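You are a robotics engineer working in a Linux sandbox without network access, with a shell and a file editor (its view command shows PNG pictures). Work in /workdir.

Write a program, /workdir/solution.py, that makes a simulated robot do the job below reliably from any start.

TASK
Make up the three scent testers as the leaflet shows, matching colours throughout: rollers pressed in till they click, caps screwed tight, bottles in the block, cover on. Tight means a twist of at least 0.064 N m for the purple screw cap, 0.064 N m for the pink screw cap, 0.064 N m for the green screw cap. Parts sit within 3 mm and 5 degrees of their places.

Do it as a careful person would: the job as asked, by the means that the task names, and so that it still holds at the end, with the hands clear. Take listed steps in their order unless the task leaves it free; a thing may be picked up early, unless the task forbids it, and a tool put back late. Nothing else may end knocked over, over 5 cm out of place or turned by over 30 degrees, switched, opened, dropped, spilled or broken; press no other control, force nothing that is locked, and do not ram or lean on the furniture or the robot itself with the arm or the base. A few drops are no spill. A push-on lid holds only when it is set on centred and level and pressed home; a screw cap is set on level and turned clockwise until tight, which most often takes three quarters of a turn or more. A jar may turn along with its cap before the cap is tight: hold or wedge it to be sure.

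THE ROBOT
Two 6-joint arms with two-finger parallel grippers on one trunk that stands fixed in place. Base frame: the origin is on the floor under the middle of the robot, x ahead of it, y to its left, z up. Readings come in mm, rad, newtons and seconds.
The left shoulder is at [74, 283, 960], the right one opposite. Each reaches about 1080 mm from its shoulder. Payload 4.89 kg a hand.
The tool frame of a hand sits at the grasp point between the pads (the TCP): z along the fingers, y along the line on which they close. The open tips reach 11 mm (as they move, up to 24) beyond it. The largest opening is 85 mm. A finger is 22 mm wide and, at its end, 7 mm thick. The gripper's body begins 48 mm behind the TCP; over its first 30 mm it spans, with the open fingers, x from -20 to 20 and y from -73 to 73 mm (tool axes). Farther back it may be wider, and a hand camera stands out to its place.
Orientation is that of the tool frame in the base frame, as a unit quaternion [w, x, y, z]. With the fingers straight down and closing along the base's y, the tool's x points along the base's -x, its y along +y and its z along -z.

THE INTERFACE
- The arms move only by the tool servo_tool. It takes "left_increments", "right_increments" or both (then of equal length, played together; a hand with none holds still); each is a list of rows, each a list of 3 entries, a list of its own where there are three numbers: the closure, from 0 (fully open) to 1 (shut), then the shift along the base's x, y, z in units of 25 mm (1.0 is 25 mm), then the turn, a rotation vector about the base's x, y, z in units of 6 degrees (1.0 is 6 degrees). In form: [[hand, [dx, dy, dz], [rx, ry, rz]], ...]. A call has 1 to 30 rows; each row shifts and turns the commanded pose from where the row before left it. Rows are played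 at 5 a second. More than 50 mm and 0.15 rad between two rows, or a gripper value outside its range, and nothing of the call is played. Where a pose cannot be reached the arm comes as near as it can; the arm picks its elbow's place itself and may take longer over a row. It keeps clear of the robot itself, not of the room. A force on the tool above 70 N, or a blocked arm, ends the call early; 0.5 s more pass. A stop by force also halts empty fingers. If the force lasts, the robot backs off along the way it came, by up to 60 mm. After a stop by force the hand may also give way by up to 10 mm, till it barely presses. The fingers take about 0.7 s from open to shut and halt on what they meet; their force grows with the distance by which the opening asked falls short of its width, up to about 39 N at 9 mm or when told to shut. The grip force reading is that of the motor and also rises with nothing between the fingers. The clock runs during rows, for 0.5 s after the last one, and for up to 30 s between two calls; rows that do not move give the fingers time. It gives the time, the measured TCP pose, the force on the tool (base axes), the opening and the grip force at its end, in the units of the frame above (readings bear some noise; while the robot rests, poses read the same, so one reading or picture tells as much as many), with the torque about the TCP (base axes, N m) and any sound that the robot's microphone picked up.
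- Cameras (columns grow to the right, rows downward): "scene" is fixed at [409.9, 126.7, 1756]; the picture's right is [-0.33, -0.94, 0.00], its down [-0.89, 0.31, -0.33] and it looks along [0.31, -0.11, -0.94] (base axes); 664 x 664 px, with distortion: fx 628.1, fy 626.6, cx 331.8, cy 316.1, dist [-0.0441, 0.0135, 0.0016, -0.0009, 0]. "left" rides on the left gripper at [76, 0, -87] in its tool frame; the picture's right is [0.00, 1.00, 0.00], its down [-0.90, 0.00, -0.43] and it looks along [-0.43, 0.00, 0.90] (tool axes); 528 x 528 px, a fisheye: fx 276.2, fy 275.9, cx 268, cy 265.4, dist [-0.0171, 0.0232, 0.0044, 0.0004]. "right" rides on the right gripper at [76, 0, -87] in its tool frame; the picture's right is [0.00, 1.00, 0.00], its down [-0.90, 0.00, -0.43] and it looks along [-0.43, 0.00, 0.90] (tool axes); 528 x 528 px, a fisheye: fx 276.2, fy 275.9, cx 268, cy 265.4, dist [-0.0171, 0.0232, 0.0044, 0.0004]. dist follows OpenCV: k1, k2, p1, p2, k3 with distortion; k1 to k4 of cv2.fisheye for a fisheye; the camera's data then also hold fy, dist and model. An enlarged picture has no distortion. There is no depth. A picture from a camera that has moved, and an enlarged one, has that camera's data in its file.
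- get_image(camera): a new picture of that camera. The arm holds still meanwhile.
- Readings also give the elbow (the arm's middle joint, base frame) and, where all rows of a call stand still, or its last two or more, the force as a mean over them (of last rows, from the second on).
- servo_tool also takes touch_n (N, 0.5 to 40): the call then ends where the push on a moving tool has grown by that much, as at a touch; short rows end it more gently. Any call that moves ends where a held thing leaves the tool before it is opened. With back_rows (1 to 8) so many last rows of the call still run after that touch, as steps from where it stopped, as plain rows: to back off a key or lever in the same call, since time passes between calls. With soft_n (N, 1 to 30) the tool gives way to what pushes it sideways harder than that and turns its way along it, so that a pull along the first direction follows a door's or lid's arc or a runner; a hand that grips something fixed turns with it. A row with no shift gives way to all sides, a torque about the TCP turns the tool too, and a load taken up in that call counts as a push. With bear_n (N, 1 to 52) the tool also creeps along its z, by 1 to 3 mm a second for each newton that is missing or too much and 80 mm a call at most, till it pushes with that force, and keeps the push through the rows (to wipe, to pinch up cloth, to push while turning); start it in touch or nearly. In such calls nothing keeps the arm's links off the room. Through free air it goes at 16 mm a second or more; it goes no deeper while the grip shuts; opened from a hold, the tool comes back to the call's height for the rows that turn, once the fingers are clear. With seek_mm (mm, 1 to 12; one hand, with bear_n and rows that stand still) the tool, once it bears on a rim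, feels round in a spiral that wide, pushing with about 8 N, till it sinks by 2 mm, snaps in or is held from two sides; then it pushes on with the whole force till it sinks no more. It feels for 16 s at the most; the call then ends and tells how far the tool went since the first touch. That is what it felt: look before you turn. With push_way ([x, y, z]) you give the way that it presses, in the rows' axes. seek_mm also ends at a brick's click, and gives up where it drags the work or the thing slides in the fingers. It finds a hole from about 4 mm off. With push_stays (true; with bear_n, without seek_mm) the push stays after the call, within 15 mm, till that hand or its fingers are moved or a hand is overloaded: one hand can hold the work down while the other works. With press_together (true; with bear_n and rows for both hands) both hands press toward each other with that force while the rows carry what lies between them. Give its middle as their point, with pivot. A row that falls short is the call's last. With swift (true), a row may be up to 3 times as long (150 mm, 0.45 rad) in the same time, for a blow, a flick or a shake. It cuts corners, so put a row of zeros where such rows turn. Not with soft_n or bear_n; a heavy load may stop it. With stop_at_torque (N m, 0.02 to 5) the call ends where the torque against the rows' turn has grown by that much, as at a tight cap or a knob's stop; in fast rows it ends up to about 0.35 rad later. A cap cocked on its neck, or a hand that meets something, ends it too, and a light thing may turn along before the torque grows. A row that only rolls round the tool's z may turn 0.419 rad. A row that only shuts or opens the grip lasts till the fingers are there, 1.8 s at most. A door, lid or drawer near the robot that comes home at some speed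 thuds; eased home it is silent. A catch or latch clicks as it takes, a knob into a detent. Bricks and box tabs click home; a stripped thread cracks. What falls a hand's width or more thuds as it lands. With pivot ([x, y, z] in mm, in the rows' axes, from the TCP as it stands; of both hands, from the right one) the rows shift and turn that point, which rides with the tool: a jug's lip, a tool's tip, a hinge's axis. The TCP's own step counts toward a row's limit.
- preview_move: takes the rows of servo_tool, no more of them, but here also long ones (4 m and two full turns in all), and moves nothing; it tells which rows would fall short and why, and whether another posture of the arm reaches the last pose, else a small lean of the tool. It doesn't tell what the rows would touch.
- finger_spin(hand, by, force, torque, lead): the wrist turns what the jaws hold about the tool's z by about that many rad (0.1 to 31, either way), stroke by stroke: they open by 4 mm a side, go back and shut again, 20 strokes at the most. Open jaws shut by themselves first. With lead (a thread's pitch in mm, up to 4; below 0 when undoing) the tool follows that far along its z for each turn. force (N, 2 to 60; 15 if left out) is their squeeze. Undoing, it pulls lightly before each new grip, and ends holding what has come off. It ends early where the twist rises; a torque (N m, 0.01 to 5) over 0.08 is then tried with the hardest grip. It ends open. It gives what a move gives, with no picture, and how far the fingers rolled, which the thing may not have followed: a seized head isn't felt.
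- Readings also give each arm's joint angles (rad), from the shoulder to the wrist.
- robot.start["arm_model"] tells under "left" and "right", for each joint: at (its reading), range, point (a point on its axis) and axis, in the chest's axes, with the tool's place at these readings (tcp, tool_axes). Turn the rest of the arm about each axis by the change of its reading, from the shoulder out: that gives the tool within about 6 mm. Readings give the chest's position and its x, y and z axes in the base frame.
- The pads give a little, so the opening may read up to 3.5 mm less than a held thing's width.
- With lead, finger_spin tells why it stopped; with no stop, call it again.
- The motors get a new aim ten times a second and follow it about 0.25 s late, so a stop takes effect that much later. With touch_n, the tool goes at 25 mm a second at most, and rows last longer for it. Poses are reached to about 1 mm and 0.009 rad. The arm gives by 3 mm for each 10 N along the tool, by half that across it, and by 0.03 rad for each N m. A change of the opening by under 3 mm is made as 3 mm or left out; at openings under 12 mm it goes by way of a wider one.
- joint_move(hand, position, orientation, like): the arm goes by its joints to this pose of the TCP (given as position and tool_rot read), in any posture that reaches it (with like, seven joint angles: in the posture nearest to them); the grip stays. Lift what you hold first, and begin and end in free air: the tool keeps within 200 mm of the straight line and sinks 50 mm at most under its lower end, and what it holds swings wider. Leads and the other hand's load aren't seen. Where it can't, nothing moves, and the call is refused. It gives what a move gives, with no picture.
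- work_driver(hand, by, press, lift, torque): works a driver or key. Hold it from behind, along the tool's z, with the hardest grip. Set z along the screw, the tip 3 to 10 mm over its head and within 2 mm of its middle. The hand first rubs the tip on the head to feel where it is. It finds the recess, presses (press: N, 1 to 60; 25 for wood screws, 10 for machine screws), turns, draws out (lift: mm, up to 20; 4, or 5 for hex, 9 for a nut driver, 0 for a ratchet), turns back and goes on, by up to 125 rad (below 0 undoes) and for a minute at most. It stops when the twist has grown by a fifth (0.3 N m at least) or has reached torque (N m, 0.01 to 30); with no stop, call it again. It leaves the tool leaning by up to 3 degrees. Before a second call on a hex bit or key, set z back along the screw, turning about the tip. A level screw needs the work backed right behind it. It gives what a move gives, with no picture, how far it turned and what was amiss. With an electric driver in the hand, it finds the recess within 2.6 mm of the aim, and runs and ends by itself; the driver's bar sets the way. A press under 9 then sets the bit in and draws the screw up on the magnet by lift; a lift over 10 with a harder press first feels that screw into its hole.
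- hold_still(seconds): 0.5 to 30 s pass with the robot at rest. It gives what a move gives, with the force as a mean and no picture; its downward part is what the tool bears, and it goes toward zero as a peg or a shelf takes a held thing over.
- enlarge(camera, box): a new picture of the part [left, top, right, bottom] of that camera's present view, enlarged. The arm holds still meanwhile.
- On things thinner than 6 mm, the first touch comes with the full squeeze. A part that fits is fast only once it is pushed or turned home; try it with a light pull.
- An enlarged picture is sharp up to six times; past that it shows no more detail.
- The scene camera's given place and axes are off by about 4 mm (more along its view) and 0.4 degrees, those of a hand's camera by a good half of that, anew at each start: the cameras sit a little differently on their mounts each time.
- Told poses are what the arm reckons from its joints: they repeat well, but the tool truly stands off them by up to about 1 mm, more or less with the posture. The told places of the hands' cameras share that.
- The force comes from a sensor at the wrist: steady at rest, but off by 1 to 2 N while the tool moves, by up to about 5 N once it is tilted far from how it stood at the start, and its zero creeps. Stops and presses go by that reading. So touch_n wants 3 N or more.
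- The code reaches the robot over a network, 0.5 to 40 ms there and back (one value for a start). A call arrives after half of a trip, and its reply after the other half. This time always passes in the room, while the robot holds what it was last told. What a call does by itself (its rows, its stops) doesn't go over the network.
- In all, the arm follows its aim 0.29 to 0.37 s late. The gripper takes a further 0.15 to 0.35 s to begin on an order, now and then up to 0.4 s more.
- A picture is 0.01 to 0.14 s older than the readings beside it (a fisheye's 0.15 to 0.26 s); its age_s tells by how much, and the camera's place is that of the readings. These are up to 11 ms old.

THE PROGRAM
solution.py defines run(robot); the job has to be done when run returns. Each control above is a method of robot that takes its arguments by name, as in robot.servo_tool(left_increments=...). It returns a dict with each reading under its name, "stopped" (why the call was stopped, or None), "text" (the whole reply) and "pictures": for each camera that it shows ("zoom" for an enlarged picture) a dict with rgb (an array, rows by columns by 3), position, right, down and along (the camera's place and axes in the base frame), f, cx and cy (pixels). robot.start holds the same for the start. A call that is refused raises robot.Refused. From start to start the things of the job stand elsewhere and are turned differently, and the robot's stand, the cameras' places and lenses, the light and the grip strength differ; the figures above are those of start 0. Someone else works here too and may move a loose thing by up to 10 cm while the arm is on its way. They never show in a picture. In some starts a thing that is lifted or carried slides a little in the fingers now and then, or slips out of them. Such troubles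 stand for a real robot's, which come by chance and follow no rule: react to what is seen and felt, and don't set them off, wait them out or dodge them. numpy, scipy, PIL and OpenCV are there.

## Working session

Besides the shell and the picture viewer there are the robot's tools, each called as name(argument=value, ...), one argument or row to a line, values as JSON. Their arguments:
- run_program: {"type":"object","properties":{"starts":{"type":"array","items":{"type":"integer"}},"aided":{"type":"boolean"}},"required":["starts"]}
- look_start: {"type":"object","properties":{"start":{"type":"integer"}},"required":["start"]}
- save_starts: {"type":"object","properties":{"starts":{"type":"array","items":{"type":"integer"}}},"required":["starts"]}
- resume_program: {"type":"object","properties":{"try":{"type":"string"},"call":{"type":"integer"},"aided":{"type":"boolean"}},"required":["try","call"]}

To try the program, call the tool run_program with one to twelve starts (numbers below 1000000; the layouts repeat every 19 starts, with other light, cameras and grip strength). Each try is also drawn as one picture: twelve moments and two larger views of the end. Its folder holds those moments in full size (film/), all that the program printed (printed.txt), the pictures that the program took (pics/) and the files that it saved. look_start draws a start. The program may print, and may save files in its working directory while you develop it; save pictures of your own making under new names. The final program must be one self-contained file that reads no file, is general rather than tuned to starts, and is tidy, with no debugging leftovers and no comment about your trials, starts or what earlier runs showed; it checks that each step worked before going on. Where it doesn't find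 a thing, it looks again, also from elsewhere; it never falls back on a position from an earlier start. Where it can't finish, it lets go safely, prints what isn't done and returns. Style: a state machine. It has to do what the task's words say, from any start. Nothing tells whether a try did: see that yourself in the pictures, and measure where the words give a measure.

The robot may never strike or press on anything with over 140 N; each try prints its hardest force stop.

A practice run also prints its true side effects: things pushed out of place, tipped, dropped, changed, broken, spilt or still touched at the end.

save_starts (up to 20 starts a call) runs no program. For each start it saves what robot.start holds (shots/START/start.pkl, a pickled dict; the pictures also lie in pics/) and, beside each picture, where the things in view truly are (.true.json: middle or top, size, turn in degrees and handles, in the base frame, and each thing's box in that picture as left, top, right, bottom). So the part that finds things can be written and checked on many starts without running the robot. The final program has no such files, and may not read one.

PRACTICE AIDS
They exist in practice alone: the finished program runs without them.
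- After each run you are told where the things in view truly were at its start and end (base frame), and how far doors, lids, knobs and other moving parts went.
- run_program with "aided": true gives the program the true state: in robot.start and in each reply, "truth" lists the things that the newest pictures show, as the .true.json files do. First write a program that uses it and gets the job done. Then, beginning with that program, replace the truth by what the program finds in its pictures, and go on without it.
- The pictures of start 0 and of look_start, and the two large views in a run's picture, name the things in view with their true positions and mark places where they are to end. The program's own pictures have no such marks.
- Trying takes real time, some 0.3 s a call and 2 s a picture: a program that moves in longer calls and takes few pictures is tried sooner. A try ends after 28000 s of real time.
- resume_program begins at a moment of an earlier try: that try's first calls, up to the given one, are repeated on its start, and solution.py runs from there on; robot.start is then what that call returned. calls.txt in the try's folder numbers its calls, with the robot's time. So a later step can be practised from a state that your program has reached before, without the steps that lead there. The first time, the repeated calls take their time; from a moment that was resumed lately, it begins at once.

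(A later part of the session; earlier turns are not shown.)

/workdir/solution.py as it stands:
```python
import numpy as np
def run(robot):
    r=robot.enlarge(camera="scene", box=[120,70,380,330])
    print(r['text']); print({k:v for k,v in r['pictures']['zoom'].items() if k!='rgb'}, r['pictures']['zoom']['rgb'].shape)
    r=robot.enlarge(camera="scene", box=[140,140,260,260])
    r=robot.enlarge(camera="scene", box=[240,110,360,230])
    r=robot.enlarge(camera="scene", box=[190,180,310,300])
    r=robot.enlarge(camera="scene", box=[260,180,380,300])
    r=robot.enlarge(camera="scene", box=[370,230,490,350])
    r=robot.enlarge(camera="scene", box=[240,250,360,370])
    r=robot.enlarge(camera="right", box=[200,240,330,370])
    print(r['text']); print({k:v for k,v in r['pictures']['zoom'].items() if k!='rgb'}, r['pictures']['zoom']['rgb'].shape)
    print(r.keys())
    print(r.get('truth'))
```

run_program(
  starts=[0],
  aided=true,
)

```text
start 0: the program ran to its end; ended at 0 s after 8 calls; force stops 0; side effects: none; picture: runs/002_start0/film.png
truly, at the start (base frame, mm): tester block middle [768.0, 46.0, 765.0], turned 59.0 degrees; purple tester bottle middle [671.0, 389.0, 779.0], turned -87.0 degrees; pink tester bottle middle [785.0, 154.0, 779.0], turned -106.0 degrees; green tester bottle middle [658.0, 206.0, 779.0], turned -92.0 degrees; clear cover middle [801.0, 406.0, 789.0], turned 117.0 degrees; purple roller middle [729.0, -212.0, 757.0], turned -8.0 degrees; purple screw cap middle [666.0, -214.0, 761.0], turned 5.0 degrees; pink roller middle [658.0, -169.0, 757.0], turned 93.0 degrees; pink screw cap middle [718.0, -128.0, 761.0], turned 33.0 degrees; green roller middle [693.0, -73.0, 757.0], turned -172.0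 degrees; green screw cap middle [717.0, 219.0, 761.0], turned 112.0 degrees; roller rack middle [800.0, -140.0, 756.0], turned -90.0 degrees
truly, at the end (base frame, mm): tester block middle [768.0, 46.0, 765.0], turned 59.0 degrees; purple tester bottle middle [671.0, 389.0, 779.0], turned -87.0 degrees; pink tester bottle middle [785.0, 154.0, 779.0], turned -106.0 degrees; green tester bottle middle [658.0, 206.0, 779.0], turned -92.0 degrees; clear cover middle [801.0, 406.0, 789.0], turned 117.0 degrees; purple roller middle [729.0, -212.0, 757.0], turned -8.0 degrees; purple screw cap middle [666.0, -214.0, 761.0], turned 5.0 degrees; pink roller middle [658.0, -169.0, 757.0], turned 93.0 degrees; pink screw cap middle [718.0, -128.0, 761.0], turned 33.0 degrees; green roller middle [693.0, -73.0, 757.0], turned -172.0 degrees; green screw cap middle [717.0, 219.0, 761.0], turned 112.0 degrees; roller rack middle [800.0, -140.0, 756.0], turned -90.0 degrees
2.52 times; it has an f, cx and cy of its own
{'position': array([ 409.9,  126.7, 1756. ]), 'right': array([-0.3293, -0.9442,  0.    ]), 'down': array([-0.8916,  0.3109, -0.3293]), 'along': array([ 0.3109, -0.1084, -0.9442]), 'f': 1580.5, 'cx': 540.1, 'cy': 628.8, 'age_s': 0.037} (664, 664, 3)
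3.78 times; it has an f, cx and cy of its own
{'position': array([ 468.5, -137.1, 1137.2]), 'right': array([1.9e-03, 1.0e+00, 8.0e-04]), 'down': array([ 0.9028, -0.0021,  0.4301]), 'along': array([ 0.4301, -0.    , -0.9028]), 'f': 1042.9, 'cx': 276.4, 'cy': 99.9, 'age_s': 0.215} (528, 528, 3)
dict_keys(['stopped', 'text', '3.78 times; it has an f, cx and cy of its own', 'truth', 'pictures'])
[{'name': 'tester block', 'centre': [768.0, 46.0, 765.0], 'size': [144.0, 54.0, 30.0], 'yaw': 59.0, 'tilt': 0, 'foot_top_z': [750.0, 780.0]}, {'name': 'purple tester bottle', 'centre': [671.0, 389.0, 779.0], 'size': [25.0, 25.0, 58.0], 'yaw': -87.0, 'tilt': 0, 'foot_top_z': [750.0, 808.0]}, {'name': 'pink tester bottle', 'centre': [785.0, 154.0, 779.0], 'size': [25.0, 25.0, 58.0], 'yaw': -106.0, 'tilt': 0, 'foot_top_z': [750.0, 808.0]}, {'name': 'green tester bottle', 'centre': [658.0, 206.0, 779.0], 'size': [25.0, 25.0, 58.0], 'yaw': -92.0, 'tilt': 0, 'foot_top_z': [750.0, 808.0]}, {'name': 'clear cover', 'centre': [801.0, 406.0, 789.0], 'size': [144.0, 54.0, 78.0], 'yaw': 117.0, 'tilt': 0, 'foot_top_z': [750.0, 828.0]}, {'name': 'purple roller', 'centre': [729.0, -212.0, 757.0], 'size': [15.0, 15.0, 23.0], 'yaw': -8.0, 'tilt': 94, 'foot_top_z': [749.0, 766.0]}, {'name': 'purple screw cap', 'centre': [666.0, -214.0, 761.0], 'size': [23.0, 23.0, 31.0], 'yaw': 5.0, 'tilt': 90, 'foot_top_z': [750.0, 773.0]}, {'name': 'pink roller', 'centre': [658.0, -169.0, 757.0], 'size': [15.0, 15.0, 23.0], 'yaw': 93.0, 'tilt': 94, 'foot_top_z': [749.0, 766.0]}, {'name': 'pink screw cap', 'centre': [718.0, -128.0, 761.0], 'size': [23.0, 23.0, 31.0], 'yaw': 33.0, 'tilt': 90, 'foot_top_z': [750.0, 773.0]}, {'name': 'green roller', 'centre': [693.0, -73.0, 757.0], 'size': [15.0, 15.0, 23.0], 'yaw': -172.0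, 'tilt': 94, 'foot_top_z': [749.0, 766.0]}, {'name': 'green screw cap', 'centre': [717.0, 219.0, 761.0], 'size': [23.0, 23.0, 31.0], 'yaw': 112.0, 'tilt': 90, 'foot_top_z': [750.0, 773.0]}, {'name': 'roller rack', 'centre': [800.0, -140.0, 756.0], 'size': [125.0, 44.0, 13.0], 'yaw': -90.0, 'tilt': 0, 'foot_top_z': [750.0, 763.0]}]
```

```bash
cd /workdir; ls -R runs/002_start0; cat runs/002_start0/calls.txt; cat > /workdir/mont.py <<'EOF'
import sys
from PIL import Image, ImageDraw
out=sys.argv[1]; cols=int(sys.argv[2]); sz=int(sys.argv[3]); fs=sys.argv[4:]
rows=(len(fs)+cols-1)//cols
M=Image.new('RGB',(cols*sz,rows*sz))
for i,f in enumerate(fs):
    im=Image.open(f).convert('RGB')
    k=sz/max(im.size)
    im=im.resize((int(im.size[0]*k),int(im.size[1]*k)),Image.LANCZOS)
    ImageDraw.Draw(im).text((4,4),'/'.join(f.split('/')[-3:]).replace('/pics',''),fill='yellow')
    M.paste(im,((i%cols)*sz,(i//cols)*sz))
M.save(out)
EOF
python3 mont.py /tmp/a.png 2 664 $(ls runs/002_start0/pics/*zoom*.png | head -4);python3 mont.py /tmp/b.png 2 664 $(ls runs/002_start0/pics/*zoom*.png | tail -4)
```

```text
runs/002_start0:
calls.txt
film
film.png
pics
printed.txt
solution.py

runs/002_start0/film:
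00_0s.png
01_0s.png
02_0s.png
03_0s.png
04_0s.png
05_0s.png
06_0s.png
07_0s.png
08_0s.png
09_0s.png
10_0s.png
11_0s.png

runs/002_start0/pics:
000_left.json
000_left.png
000_right.json
000_right.png
000_scene.json
000_scene.png
001_zoom.json
001_zoom.png
002_zoom.json
002_zoom.png
003_zoom.json
003_zoom.png
004_zoom.json
004_zoom.png
005_zoom.json
005_zoom.png
006_zoom.json
006_zoom.png
007_zoom.json
007_zoom.png
008_zoom.json
008_zoom.png
1 0.0 s enlarge
2 0.1 s enlarge
3 0.1 s enlarge
4 0.1 s enlarge
5 0.1 s enlarge
6 0.1 s enlarge
7 0.1 s enlarge
8 0.2 s enlarge
```

View /tmp/a.png

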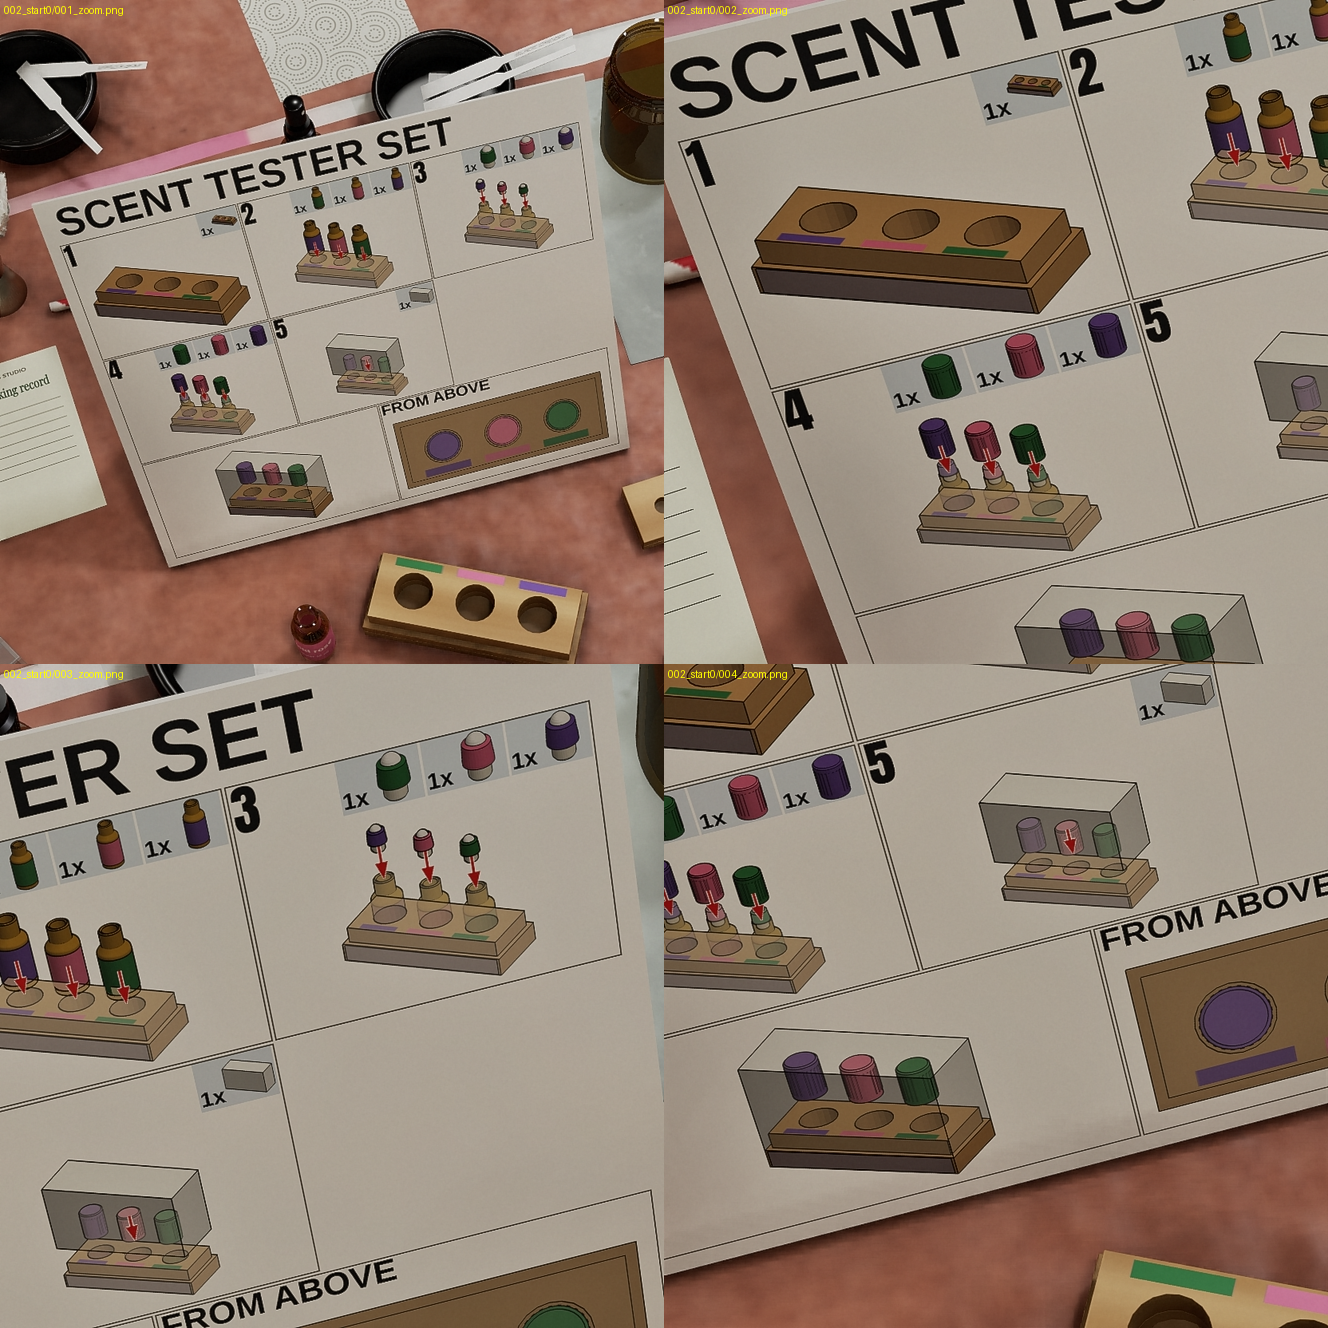

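View /tmp/b.png

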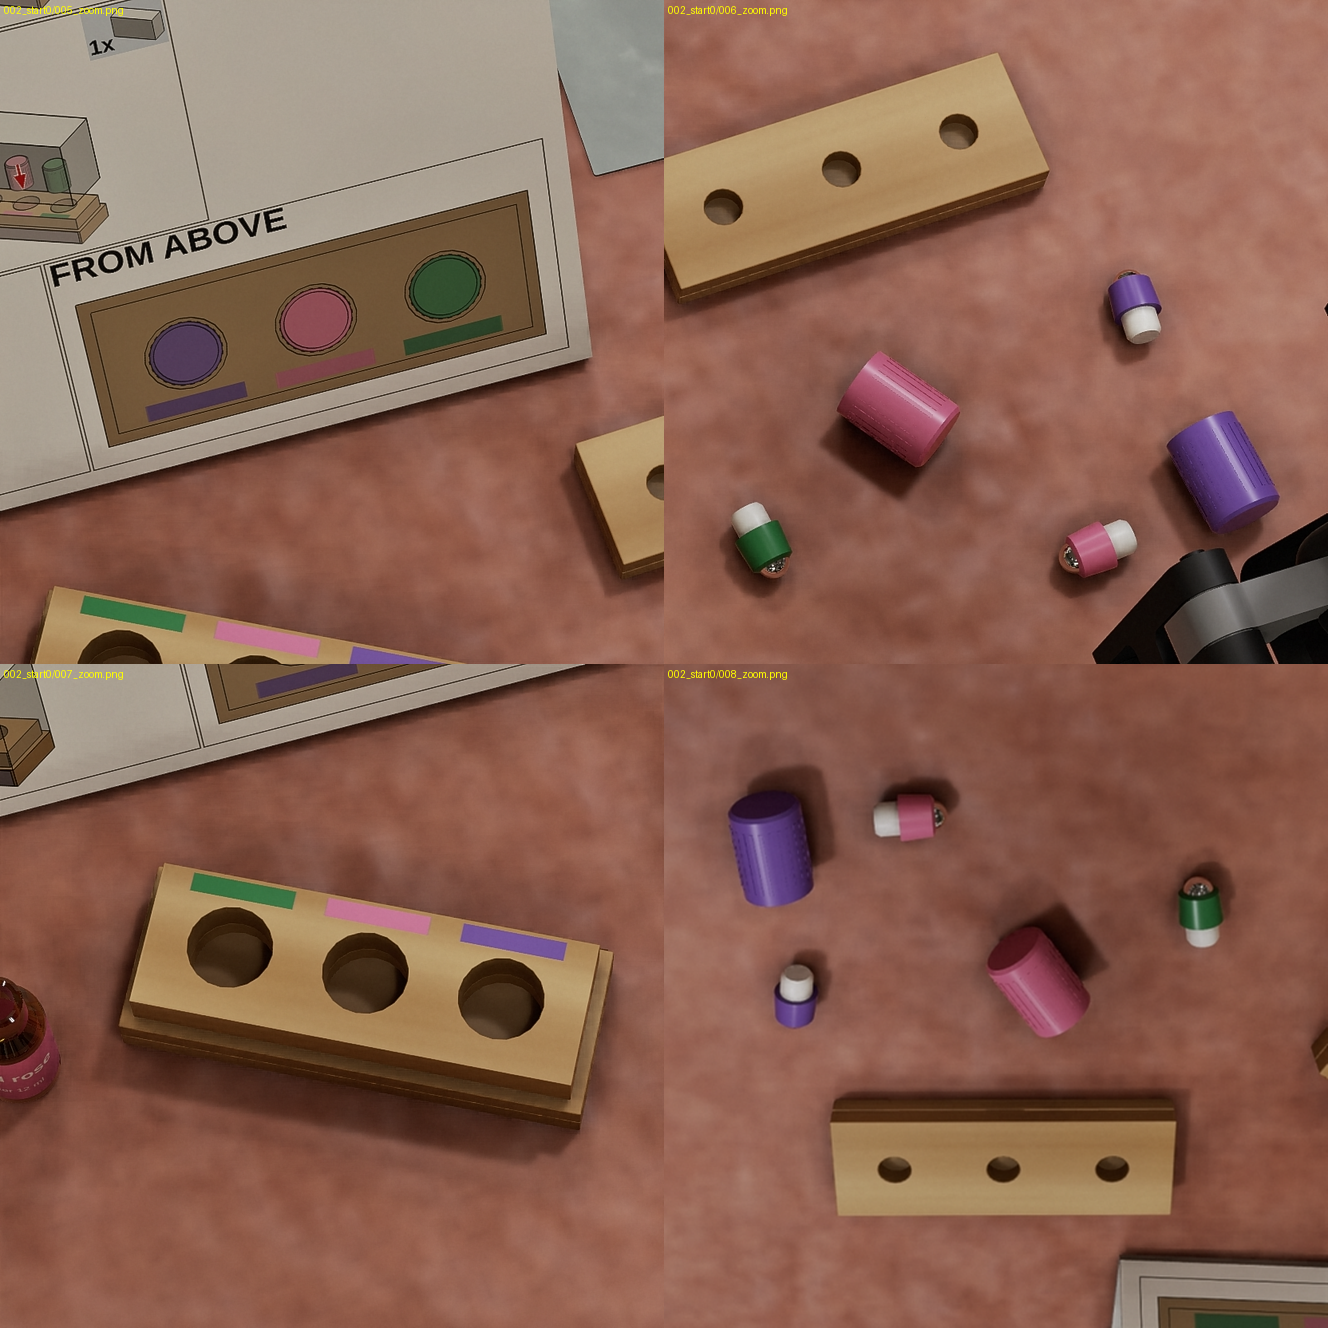

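```bash
mkdir -p /workdir/dev && cd /workdir/dev && cat > lib0.py <<'EOF'
import numpy as np, time, pickle
from scipy.spatial.transform import Rotation as Rot
UP=np.array([0,0,1.]); DOWN0=np.diag([-1.,1,-1])
def unit(v): v=np.asarray(v,float); return v/np.linalg.norm(v)
def rot(v): return Rot.from_rotvec(v).as_matrix()
def rotvec(R): return Rot.from_matrix(R).as_rotvec()
def heading(a): return np.array([np.cos(a),np.sin(a),0.])
def tool(az, lean=0.):
    """camera side (tool x) towards azimuth az; lean>0 raises the camera side (fingers point towards az)"""
    h=heading(az); z=-np.cos(lean)*UP+np.sin(lean)*h; x=np.cos(lean)*h+np.sin(lean)*UP
    return np.column_stack([x,np.cross(z,x),z])
def swing(z):
    ax=np.cross(-UP,z); s=np.linalg.norm(ax)
    return np.zeros(3) if s<1e-9 else ax/s*np.arctan2(s,-z[2])
def split(R):
    s=swing(R[:,2]); x=rot(-s)@R[:,0]; return s,np.arctan2(x[1],x[0])
def ik(hand,p,R):
    sg=1 if hand=='left' else -1
    b=np.array([60,420*sg,960.]); z=R[:,2]; w=p-242*z-b
    d=np.hypot(w[0],w[1]); az=np.arctan2(w[1],w[0])+sg*np.arcsin(134/d)
    er=heading(az); el=np.cross(UP,er); a=unit(np.cross(z,el)); u=w-100*a
    r,h=u@er,u[2]; c=(r*r+h*h-425**2-392**2)/(2*425*392)
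    roll=np.arctan2(np.cross(-a,R[:,0])@z,-a@R[:,0])
    return dict(az=az,elbow=np.arccos(np.clip(c,-1,1)),c=c,roll=roll,w1=b+r*er+h*UP,q6=np.arccos(z@el))
def wrap(a): return (a+np.pi)%(2*np.pi)-np.pi
D=np.radians
class Dev:
    def __init__(s,robot):
        s.r=robot; s.last=dict(robot.start); s.grip={h:0. if s.last[h+'_grip_width']>84 else 1. for h in('left','right')}; s.truth={}; s.upd(robot.start); s.log=[]
    def upd(s,r):
        s.last.update(r)
        for t in r.get('truth') or []: s.truth[t['name']]=t
        return r
    def pose(s,h):
        q=s.last[h+'_tool_rot']; return np.array(s.last[h+'_position'],float),Rot.from_quat([q[1],q[2],q[3],q[0]]).as_matrix()
    def rows(s,h,rows,**kw):
        for i in range(0,len(rows),30):
            r=s.upd(s.r.servo_tool(**{h+'_increments':rows[i:i+30]},**kw))
            if r['stopped']: print('STOP',r['stopped']); break
        return r
    def row(s,h,d=(0,0,0),w=(0,0,0)):
        return [float(s.grip[h]),[float(x)/25 for x in d],[float(x)/D(6) for x in w]]
    def go(s,h,p,R=None,step=40,turn=0.14,fix=1,**kw):
        p0,R0=s.pose(h); p=np.asarray(p,float); R=R0 if R is None else R
        s0,a0=split(R0); s1,a1=split(R); da=wrap(a1-a0)
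        want=-(ik(h,p,R)['roll']-ik(h,p0,R0)['roll'])
        da+=2*np.pi*np.round((want-da)/(2*np.pi))
        n=int(np.ceil(max(np.linalg.norm(p-p0)/step,(abs(da)+np.linalg.norm(s1-s0))/turn,1)))
        rows=[];Rp=R0
        for i in range(1,n+1):
            Ri=rot(s0+(s1-s0)*i/n)@tool(a0+da*i/n); rows.append(s.row(h,(p-p0)/n,rotvec(Ri@Rp.T))); Rp=Ri
        r=s.rows(h,rows,**kw)
        if fix and not r['stopped'] and not kw:
            for k in range(fix):
                p1,R1=s.pose(h); e=p-p1; w=rotvec(R@R1.T)
                if np.linalg.norm(e)<0.15 and np.linalg.norm(w)<0.002: break
                print('   resid',e.round(2),w.round(4))
                if np.linalg.norm(e)>40 or np.linalg.norm(w)>.14: break
                r=s.rows(h,[s.row(h,e,w),s.row(h)])
        return r
    def rel(s,h,d,**kw): return s.go(h,s.pose(h)[0]+np.array(d,float),**kw)
    def jaw(s,h,w):
        s.grip[h]=float(np.clip(1-w/85,0,1)); r=s.rows(h,[s.row(h)]); print('jaw',w,r[h+'_grip_width'],r[h+'_finger_force']); return r
    def show(s,h,tag=''):
        L=s.last; print(tag,L['clock'],L[h+'_position'],'F',L[h+'_force'],'T',L[h+'_ft_torque'],'w',L[h+'_grip_width'],L[h+'_finger_force'])
    def pic(s,cam):
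        return s.upd(s.r.get_image(camera=cam))['pictures'][cam]
    def cam(s,h):
        p,R=s.pose(h); return p+R@[76,0,-87], R@np.array([[0,1,0],[-.903,0,-.4295],[-.4295,0,.903]]).T
    def zoom(s,h,P,size=88):
        if h=='scene':
            c=s.r.start['pictures'].get('scene') or s.scene; v=np.array([c['right'],c['down'],c['along']])@(np.array(P)-c['position']); u=np.array([c['cx'],c['cy']])+c['f']*v[:2]/v[2]; N=664
        else:
            c,Rc=s.cam(h); v=Rc.T@(np.array(P)-c); th=np.arctan2(np.hypot(*v[:2]),v[2]); u=np.array([268,265.4])+276*th*v[:2]/np.hypot(*v[:2]); N=528
        u=np.clip(u,size/2,N-size/2)
        return s.upd(s.r.enlarge(camera=h,box=[int(u[0]-size/2),int(u[1]-size/2),int(u[0]+size/2),int(u[1]+size/2)]))['pictures']['zoom']
    def T(s,n): return np.array(s.truth[n]['centre'],float)
    def pt(s,*ns):
        for n in ns: t=s.truth[n]; print('   truth',n,t['centre'],t['yaw'],t['tilt'],t['foot_top_z'])
EOF
cat > e1.py <<'EOF'
def run(robot):
    d=Dev(robot); h='left'
    t=time.time()
    r=d.go(h,[700,206,880],tool(np.pi)); print(r['text']); print(r['pictures'].keys(), r.keys(), time.time()-t)
    print(ik(h,*d.pose(h)))
    for w in (60,40,30,20,15,0,85):
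        d.jaw(h,w)
        if w in(0,85): d.pic(h)
    # side view of bottle
    B=d.T('green tester bottle')
    d.go(h,[640,206,900],tool(np.pi,D(-20)))
    d.go(h,[B[0]-10,B[1],835],tool(np.pi,D(-30)))
    t=time.time()
    d.zoom(h,B,170); print(time.time()-t)
    d.zoom(h,B+[0,0,22],88)
    d.pic('scene'); d.pic('right')
    C=d.T('tester block')
    d.go(h,[B[0]-10,B[1],900],tool(np.pi))
    d.go(h,[C[0]+30,C[1],850],tool(D(149)))
    d.zoom(h,C,300)
    d.go(h,[800,380,900],tool(D(180)))
    d.zoom(h,d.T('clear cover'),300)
    d.pic(h)
    print(robot.preview_move(left_increments=[[0,[0,-14,-2],[0,0,0]]]+[[0,[.4,0,0],[0,0,0]]]*12)['text'])
EOF
cat lib0.py e1.py > ../solution.py
```

```text
(no output)
```

run_program(
  starts=[0],
  aided=true,
)

```text
start 0: the program ran to its end; ended at 27 s after 29 calls; force stops 0; side effects: none; picture: runs/003_start0/film.png
truly, at the start (base frame, mm): tester block middle [768.0, 46.0, 765.0], turned 59.0 degrees; purple tester bottle middle [671.0, 389.0, 779.0], turned -87.0 degrees; pink tester bottle middle [785.0, 154.0, 779.0], turned -106.0 degrees; green tester bottle middle [658.0, 206.0, 779.0], turned -92.0 degrees; clear cover middle [801.0, 406.0, 789.0], turned 117.0 degrees; purple roller middle [729.0, -212.0, 757.0], turned -8.0 degrees; purple screw cap middle [666.0, -214.0, 761.0], turned 5.0 degrees; pink roller middle [658.0, -169.0, 757.0], turned 93.0 degrees; pink screw cap middle [718.0, -128.0, 761.0], turned 33.0 degrees; green roller middle [693.0, -73.0, 757.0], turned -172.0 degrees; green screw cap middle [717.0, 219.0, 761.0], turned 112.0 degrees; roller rack middle [800.0, -140.0, 756.0], turned -90.0 degrees
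truly, at the end (base frame, mm): tester block middle [768.0, 46.0, 765.0], turned 59.0 degrees; purple tester bottle middle [671.0, 389.0, 779.0], turned -87.0 degrees; pink tester bottle middle [785.0, 154.0, 779.0], turned -106.0 degrees; green tester bottle middle [658.0, 206.0, 779.0], turned -92.0 degrees; clear cover middle [801.0, 406.0, 789.0], turned 117.0 degrees; purple roller middle [729.0, -212.0, 757.0], turned -8.0 degrees; purple screw cap middle [666.0, -214.0, 761.0], turned 5.0 degrees; pink roller middle [658.0, -169.0, 757.0], turned 93.0 degrees; pink screw cap middle [718.0, -128.0, 761.0], turned 33.0 degrees; green roller middle [693.0, -73.0, 757.0], turned -172.0 degrees; green screw cap middle [717.0, 219.0, 761.0], turned 112.0 degrees; record card middle [998.0, 314.0, 751.0], turned -88.0 degrees; paper straw middle [1010.0, 478.0, 756.0], turned 176.0 degrees; instruction card middle [1034.0, 463.0, 752.0], turned -90.0 degrees; scent menu middle [1040.0, 470.0, 751.0], turned -91.0 degrees; metal sheet middle [1034.0, 523.0, 750.0], turned -89.0 degrees
truly, parts that move: spray button slides from 0 (shut) to 4 (open) mm: -0 at the start, -0 to -0 on the way, -0 at the end
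   resid [ 0.2 -0.4  0. ] [-0.002  0.    -0.   ]
clock: 3.0
left_position: [699.7, 206.5, 880.0]
left_tool_rot: [0.0, 0.0, 1.0, 0.0]
left_force: [-0.1, 0.3, 0.0]
left_ft_torque: [-0.04, -0.01, 0.01]
left_grip_width: 85.3
left_finger_force: 0.0
left_joint angles: [0.122, 0.553, 0.0, 1.55, 2.105, 1.571, 0.122]
left_elbow: [280.9, 385.8, 1321.0]
right_position: [543.7, -136.7, 1049.7]
right_tool_rot: [0.001, 0.001, 1.0, 0.0]
right_force: [0.0, 0.4, -0.4]
right_ft_torque: [-0.06, -0.01, 0.0]
right_grip_width: 85.3
right_finger_force: 0.1
right_joint angles: [0.288, 0.147, 0.0, 1.653, 1.799, 1.571, 0.29]
right_elbow: [118.0, -395.9, 1380.2]
left joints allow a turn about the tool's z of: [3.142, -2.793]
chest position: [-0.1, 0.0, 960.0]
chest axes: [[1.0, 0.0, 0.0], [0.0, 1.0, 0.0], [0.0, 0.0, 1.0]]
dict_keys([]) dict_keys(['stopped', 'text', 'clock', 'left_position', 'left_tool_rot', 'left_force', 'left_ft_torque', 'left_grip_width', 'left_finger_force', 'left_joint angles', 'left_elbow', 'right_position', 'right_tool_rot', 'right_force', 'right_ft_torque', 'right_grip_width', 'right_finger_force', 'right_joint angles', 'right_elbow', "left joints allow a turn about the tool's z of", 'chest position', 'chest axes', 'truth', 'pictures']) 1.900029182434082
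{'az': np.float64(-0.12209555927435675), 'elbow': np.float64(1.550959369507253), 'c': np.float64(0.019835656323342964), 'roll': np.float64(-0.12209555927435675), 'w1': array([ 616.76462671,  351.68169257, 1122.        ]), 'q6': np.float64(1.5707963267948966)}
jaw 60 60.5 0.0
jaw 40 40.3 0.1
jaw 30 30.2 0.0
jaw 20 20.5 0.1
jaw 15 15.1 0.1
jaw 0 0.0 28.6
jaw 85 85.3 0.0
   resid [0.1 0.4 0. ] [0.0039 0.0049 0.0007]
   resid [0.5 0.6 0.3] [-0.0025 -0.0036  0.0014]
0.55592942237854
   resid [0.2 0.6 0. ] [ 0.006 -0.     0.006]
   resid [-0.2  0.6  0.2] [0.0069 0.0023 0.0018]
   resid [ 0.4  0.7 -0.8] [ 0.002  0.006 -0.   ]
left hand would fall short: row 11, 12, 13 (row 11: joint 3 at its end (1 is at the shoulder); short by 11.0 mm and 0.0 rad; no clear posture reaches the last pose from here; it does with the tool turned by [0.0, -0.524, 0.0] rad about the base axes)
```

```bash
cd /workdir; ls runs/003_start0/pics; python3 mont.py /tmp/a.png 3 528 $(ls runs/003_start0/pics/*.png | tail -n +4)
```

```text
000_left.json
000_left.png
000_right.json
000_right.png
000_scene.json
000_scene.png
010_left.json
010_left.png
013_left.json
013_left.png
018_zoom.json
018_zoom.png
019_zoom.json
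019_zoom.png
020_scene.json
020_scene.png
021_right.json
021_right.png
027_zoom.json
027_zoom.png
031_zoom.json
031_zoom.png
032_left.json
032_left.png
```

View /tmp/a.png

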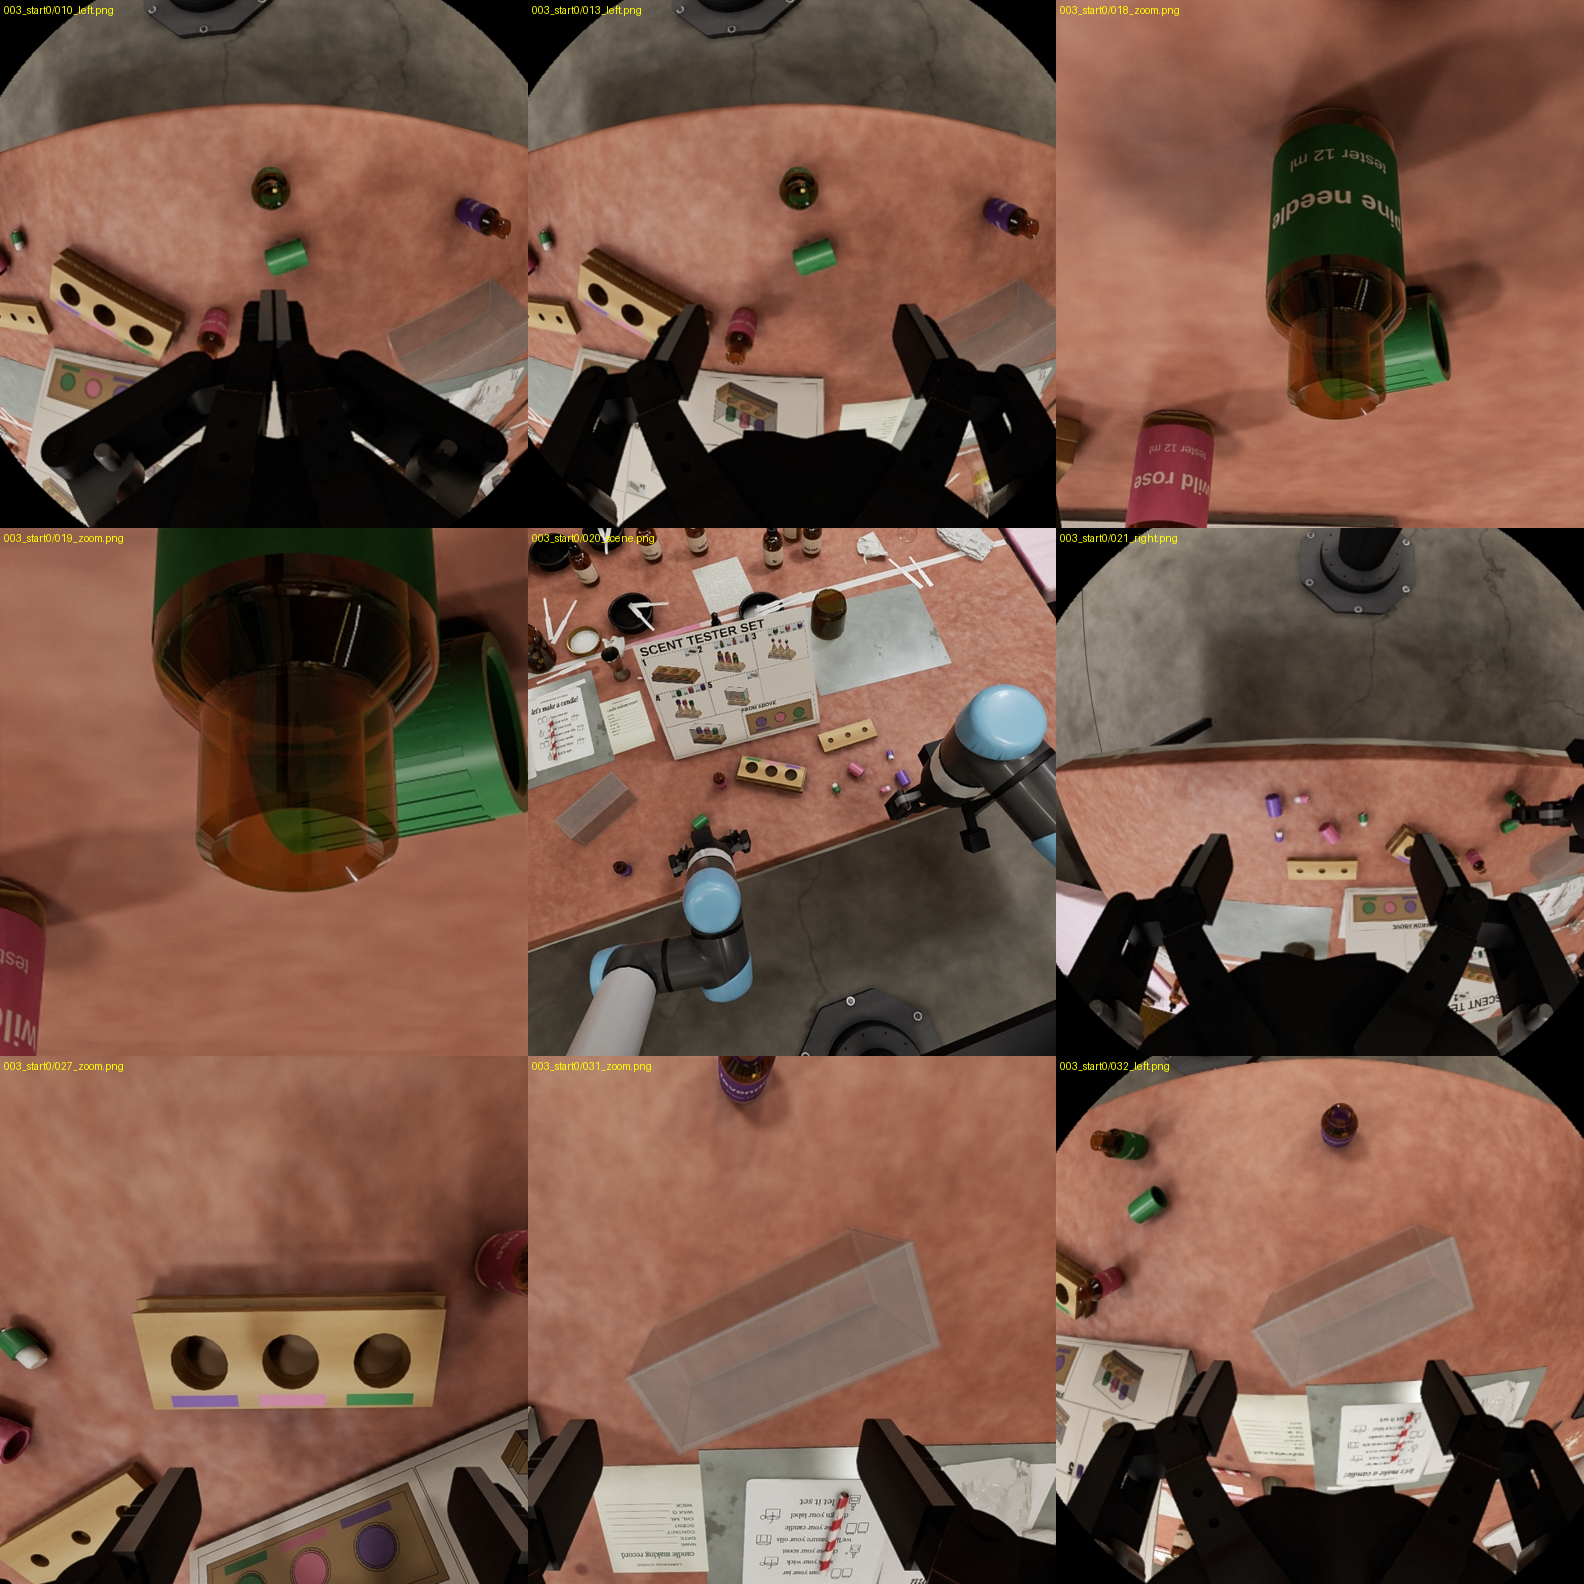

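View /workdir/runs/003_start0/film.png

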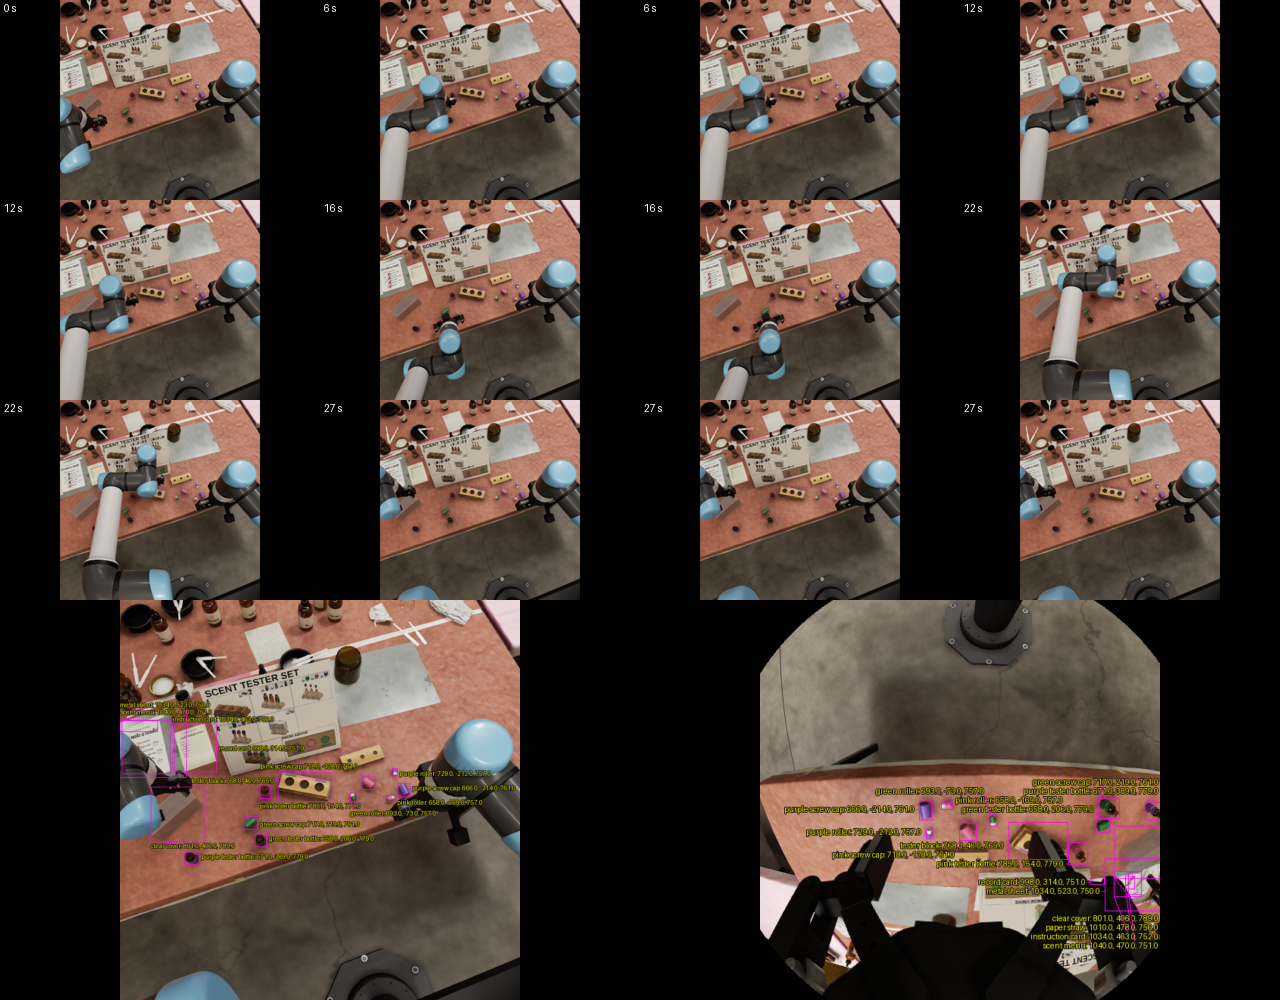

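```bash
cd /workdir/dev && cat > e2.py <<'EOF'
def run(robot):
    d=Dev(robot); h='left'
    d.go(h,[700,206,880],tool(np.pi))
    for i in range(4):
        d.rows(h,[d.row(h,(0.2,0.2,0))]); d.show(h,'small')
    for i in range(3):
        d.rows(h,[d.row(h)]); d.show(h,'still')
    C=d.T('tester block'); ax=heading(D(59))
    for name,k in (('green',1),('pink',0),('purple',-1)):
        B=d.T(name+' tester bottle'); d.jaw(h,35)
        R=tool(D(149+90))
        d.go(h,[B[0],B[1],900],R)
        d.go(h,[B[0],B[1],818]); d.jaw(h,0); d.show(h,'grip')
        d.rel(h,[0,0,60]); d.zoom(h,d.pose(h)[0]-[0,0,30],130); d.pt(name+' tester bottle')
        H=C+42*k*ax
        d.go(h,[H[0],H[1],885]); d.go(h,[H[0],H[1],853]); d.zoom(h,[H[0],H[1],790],130)
        r=d.go(h,[H[0],H[1],815],step=2,touch_n=4); d.show(h,'down'); print(r['text'][:300])
        d.jaw(h,28); d.rel(h,[0,0,40]); d.zoom(h,[H[0],H[1],790],130); d.pt(name+' tester bottle','tester block')
        d.rel(h,[0,0,40])
    d.go(h,[600,350,1000],tool(np.pi))
    h='right'
    P=d.T('green roller'); az=D(d.truth['green roller']['yaw']); n=heading(az)
    d.jaw(h,30)
    R=tool(az,D(-20))
    d.go(h,P+[0,0,120],R)
    d.go(h,P-R[:,2]*40,R); d.zoom(h,P,88)
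    # find the table with the finger tips
    Q=P+[0,-40,0]
    d.go(h,Q+[0,0,60],tool(az)); 
    for w in (30,15,0):
        d.jaw(h,w); d.go(h,Q+[0,0,25]); d.go(h,Q+[0,0,5],step=0.6,touch_n=3); d.show(h,'table %d'%w); d.rows(h,[d.row(h)]*3); d.show(h,'table %d'%w); d.rel(h,[0,0,10])
    d.rel(h,[0,0,60])
EOF
cat lib0.py e2.py > ../solution.py
```

```text
(no output)
```

run_program(
  starts=[0],
  aided=true,
)

```text
start 0: the program ran to its end; ended at 122 s after 105 calls; force stops 0; side effects: none; picture: runs/004_start0/film.png
truly, at the start (base frame, mm): tester block middle [768.0, 46.0, 765.0], turned 59.0 degrees; purple tester bottle middle [671.0, 389.0, 779.0], turned -87.0 degrees; pink tester bottle middle [785.0, 154.0, 779.0], turned -106.0 degrees; green tester bottle middle [658.0, 206.0, 779.0], turned -92.0 degrees; clear cover middle [801.0, 406.0, 789.0], turned 117.0 degrees; purple roller middle [729.0, -212.0, 757.0], turned -8.0 degrees; purple screw cap middle [666.0, -214.0, 761.0], turned 5.0 degrees; pink roller middle [658.0, -169.0, 757.0], turned 93.0 degrees; pink screw cap middle [718.0, -128.0, 761.0], turned 33.0 degrees; green roller middle [693.0, -73.0, 757.0], turned -172.0 degrees; green screw cap middle [717.0, 219.0, 761.0], turned 112.0 degrees; roller rack middle [800.0, -140.0, 756.0], turned -90.0 degrees
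truly, at the end (base frame, mm): tester block middle [768.0, 46.0, 765.0], turned 59.0 degrees; purple tester bottle middle [747.0, 11.0, 787.0], turned -87.0 degrees; pink tester bottle middle [768.0, 46.0, 787.0], turned -107.0 degrees; green tester bottle middle [790.0, 82.0, 787.0], turned -92.0 degrees; clear cover middle [801.0, 406.0, 789.0], turned 117.0 degrees; purple roller middle [729.0, -212.0, 757.0], turned -8.0 degrees; purple screw cap middle [666.0, -214.0, 761.0], turned 5.0 degrees; pink roller middle [658.0, -169.0, 757.0], turned 93.0 degrees; pink screw cap middle [723.0, -130.0, 761.0], turned 143.0 degrees; green roller middle [693.0, -73.0, 757.0], turned -172.0 degrees; green screw cap middle [717.0, 219.0, 761.0], turned 112.0 degrees; roller rack middle [800.0, -140.0, 756.0], turned -90.0 degrees; leaflet middle [950.0, 65.0, 870.0], turned -93.0 degrees; metal sheet middle [1029.0, -288.0, 751.0], turned -93.0 degrees; candle jar middle [1089.0, -201.0, 798.0], turned -20.0 degrees
truly, parts that move: spray button slides from 0 (shut) to 4 (open) mm: -0 at the start, -0 to -0 on the way, -0 at the end
 resid [0.17 0.2  0.1 ] [0. 0. 0.]
STOP stopped in row 16 (left hand): the force on the tool changed by as much as was asked; the commanded pose now lies on the row's line, as far along as the tool got
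down 72.9 [746.8, 10.5, 826.8] F [0.0, 0.4, 0.4] T [-0.07, -0.03, 0.0] w 16.6 38.8
clock: 72.9
left_position: [746.8, 10.5, 826.8]
left_tool_rot: [0.002, -0.492, 0.87, 0.001]
left_force: [0.0, 0.4, 0.4]
left_ft_torque: [-0.07, -0.03, 0.0]
left_grip_width: 16.6
left_finger_force: 38.8
left_joint angles: [0.37, 0.888, 0.0, 1.1, 1.988, 1.574, 1.4]
left_elbow: [364.9, 294.1, 1227.9]
r
jaw 28 28.4 0.1
   resid [-0.1 -0.2  0.1] [ 0.0002 -0.0045 -0.    ]
   truth purple tester bottle [747.0, 11.0, 787.0] -87.0 0 [758.0, 816.0]
   truth tester block [768.0, 46.0, 765.0] 59.0 0 [750.0, 780.0]
   resid [-0.2  0.   0.1] [0.0033 0.0064 0.    ]
   resid [ 1.  -0.5  0.3] [-0.002  0.006 -0.002]
jaw 30 29.9 0.0
   resid [-0.4 -0.3 -0.7] [ 0.002  -0.0005  0.0018]
   resid [0.35 1.   0.19] [-0.0066  0.0012 -0.0079]
   resid [ 0.4 -0.8 -0.7] [-0.0001  0.002  -0.0004]
jaw 30 29.9 0.1
   resid [ 0.   0.1 -1.7] [ 0.0023 -0.0038  0.004 ]
STOP stopped in row 16 (right hand): the force on the tool changed by as much as was asked; the commanded pose now lies on the row's line, as far along as the tool got
table 30 97.2 [693.3, -113.3, 773.7] F [-0.2, 0.5, 1.0] T [-0.06, -0.06, 0.01] w 29.9 0.1
table 30 98.4 [693.3, -113.3, 773.7] F [-0.2, 0.3, 0.6] T [-0.06, -0.02, 0.01] w 29.9 0.1
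   resid [ 0.1  0.1 -0.7] [-0.0001  0.002  -0.    ]
jaw 15 15.1 0.2
   resid [-0.2  0.3  0.2] [0. 0. 0.]
STOP stopped in row 16 (right hand): the force on the tool changed by as much as was asked; the commanded pose now lies on the row's line, as far along as the tool got
table 15 107.1 [692.6, -112.2, 774.5] F [-0.2, -0.2, 1.2] T [0.0, -0.02, 0.0] w 15.1 0.0
table 15 108.3 [692.6, -112.2, 774.5] F [0.0, 0.1, 0.6] T [-0.03, -0.02, 0.01] w 15.1 0.2
   resid [-0.1  0.1 -0.3] [-0.0001  0.002  -0.    ]
jaw 0 0.0 30.0
   resid [-0.1  0.4  0.1] [-0.0001  0.002  -0.    ]
STOP stopped in row 15 (right hand): the force on the tool changed by as much as was asked; the commanded pose now lies on the row's line, as far along as the tool got
table 0 116.8 [693.2, -112.4, 774.1] F [-0.2, 0.2, 0.7] T [-0.06, -0.04, 0.02] w 0.0 30.4
table 0 118.0 [693.2, -112.4, 774.1] F [0.2, 0.3, 0.4] T [-0.07, 0.01, 0.01] w 0.0 30.9
   resid [-0.2  0.   0.1] [-0.0001  0.002  -0.    ]
   resid [ 0.8  0.  -0.5] [-0.0001  0.002  -0.    ]
```

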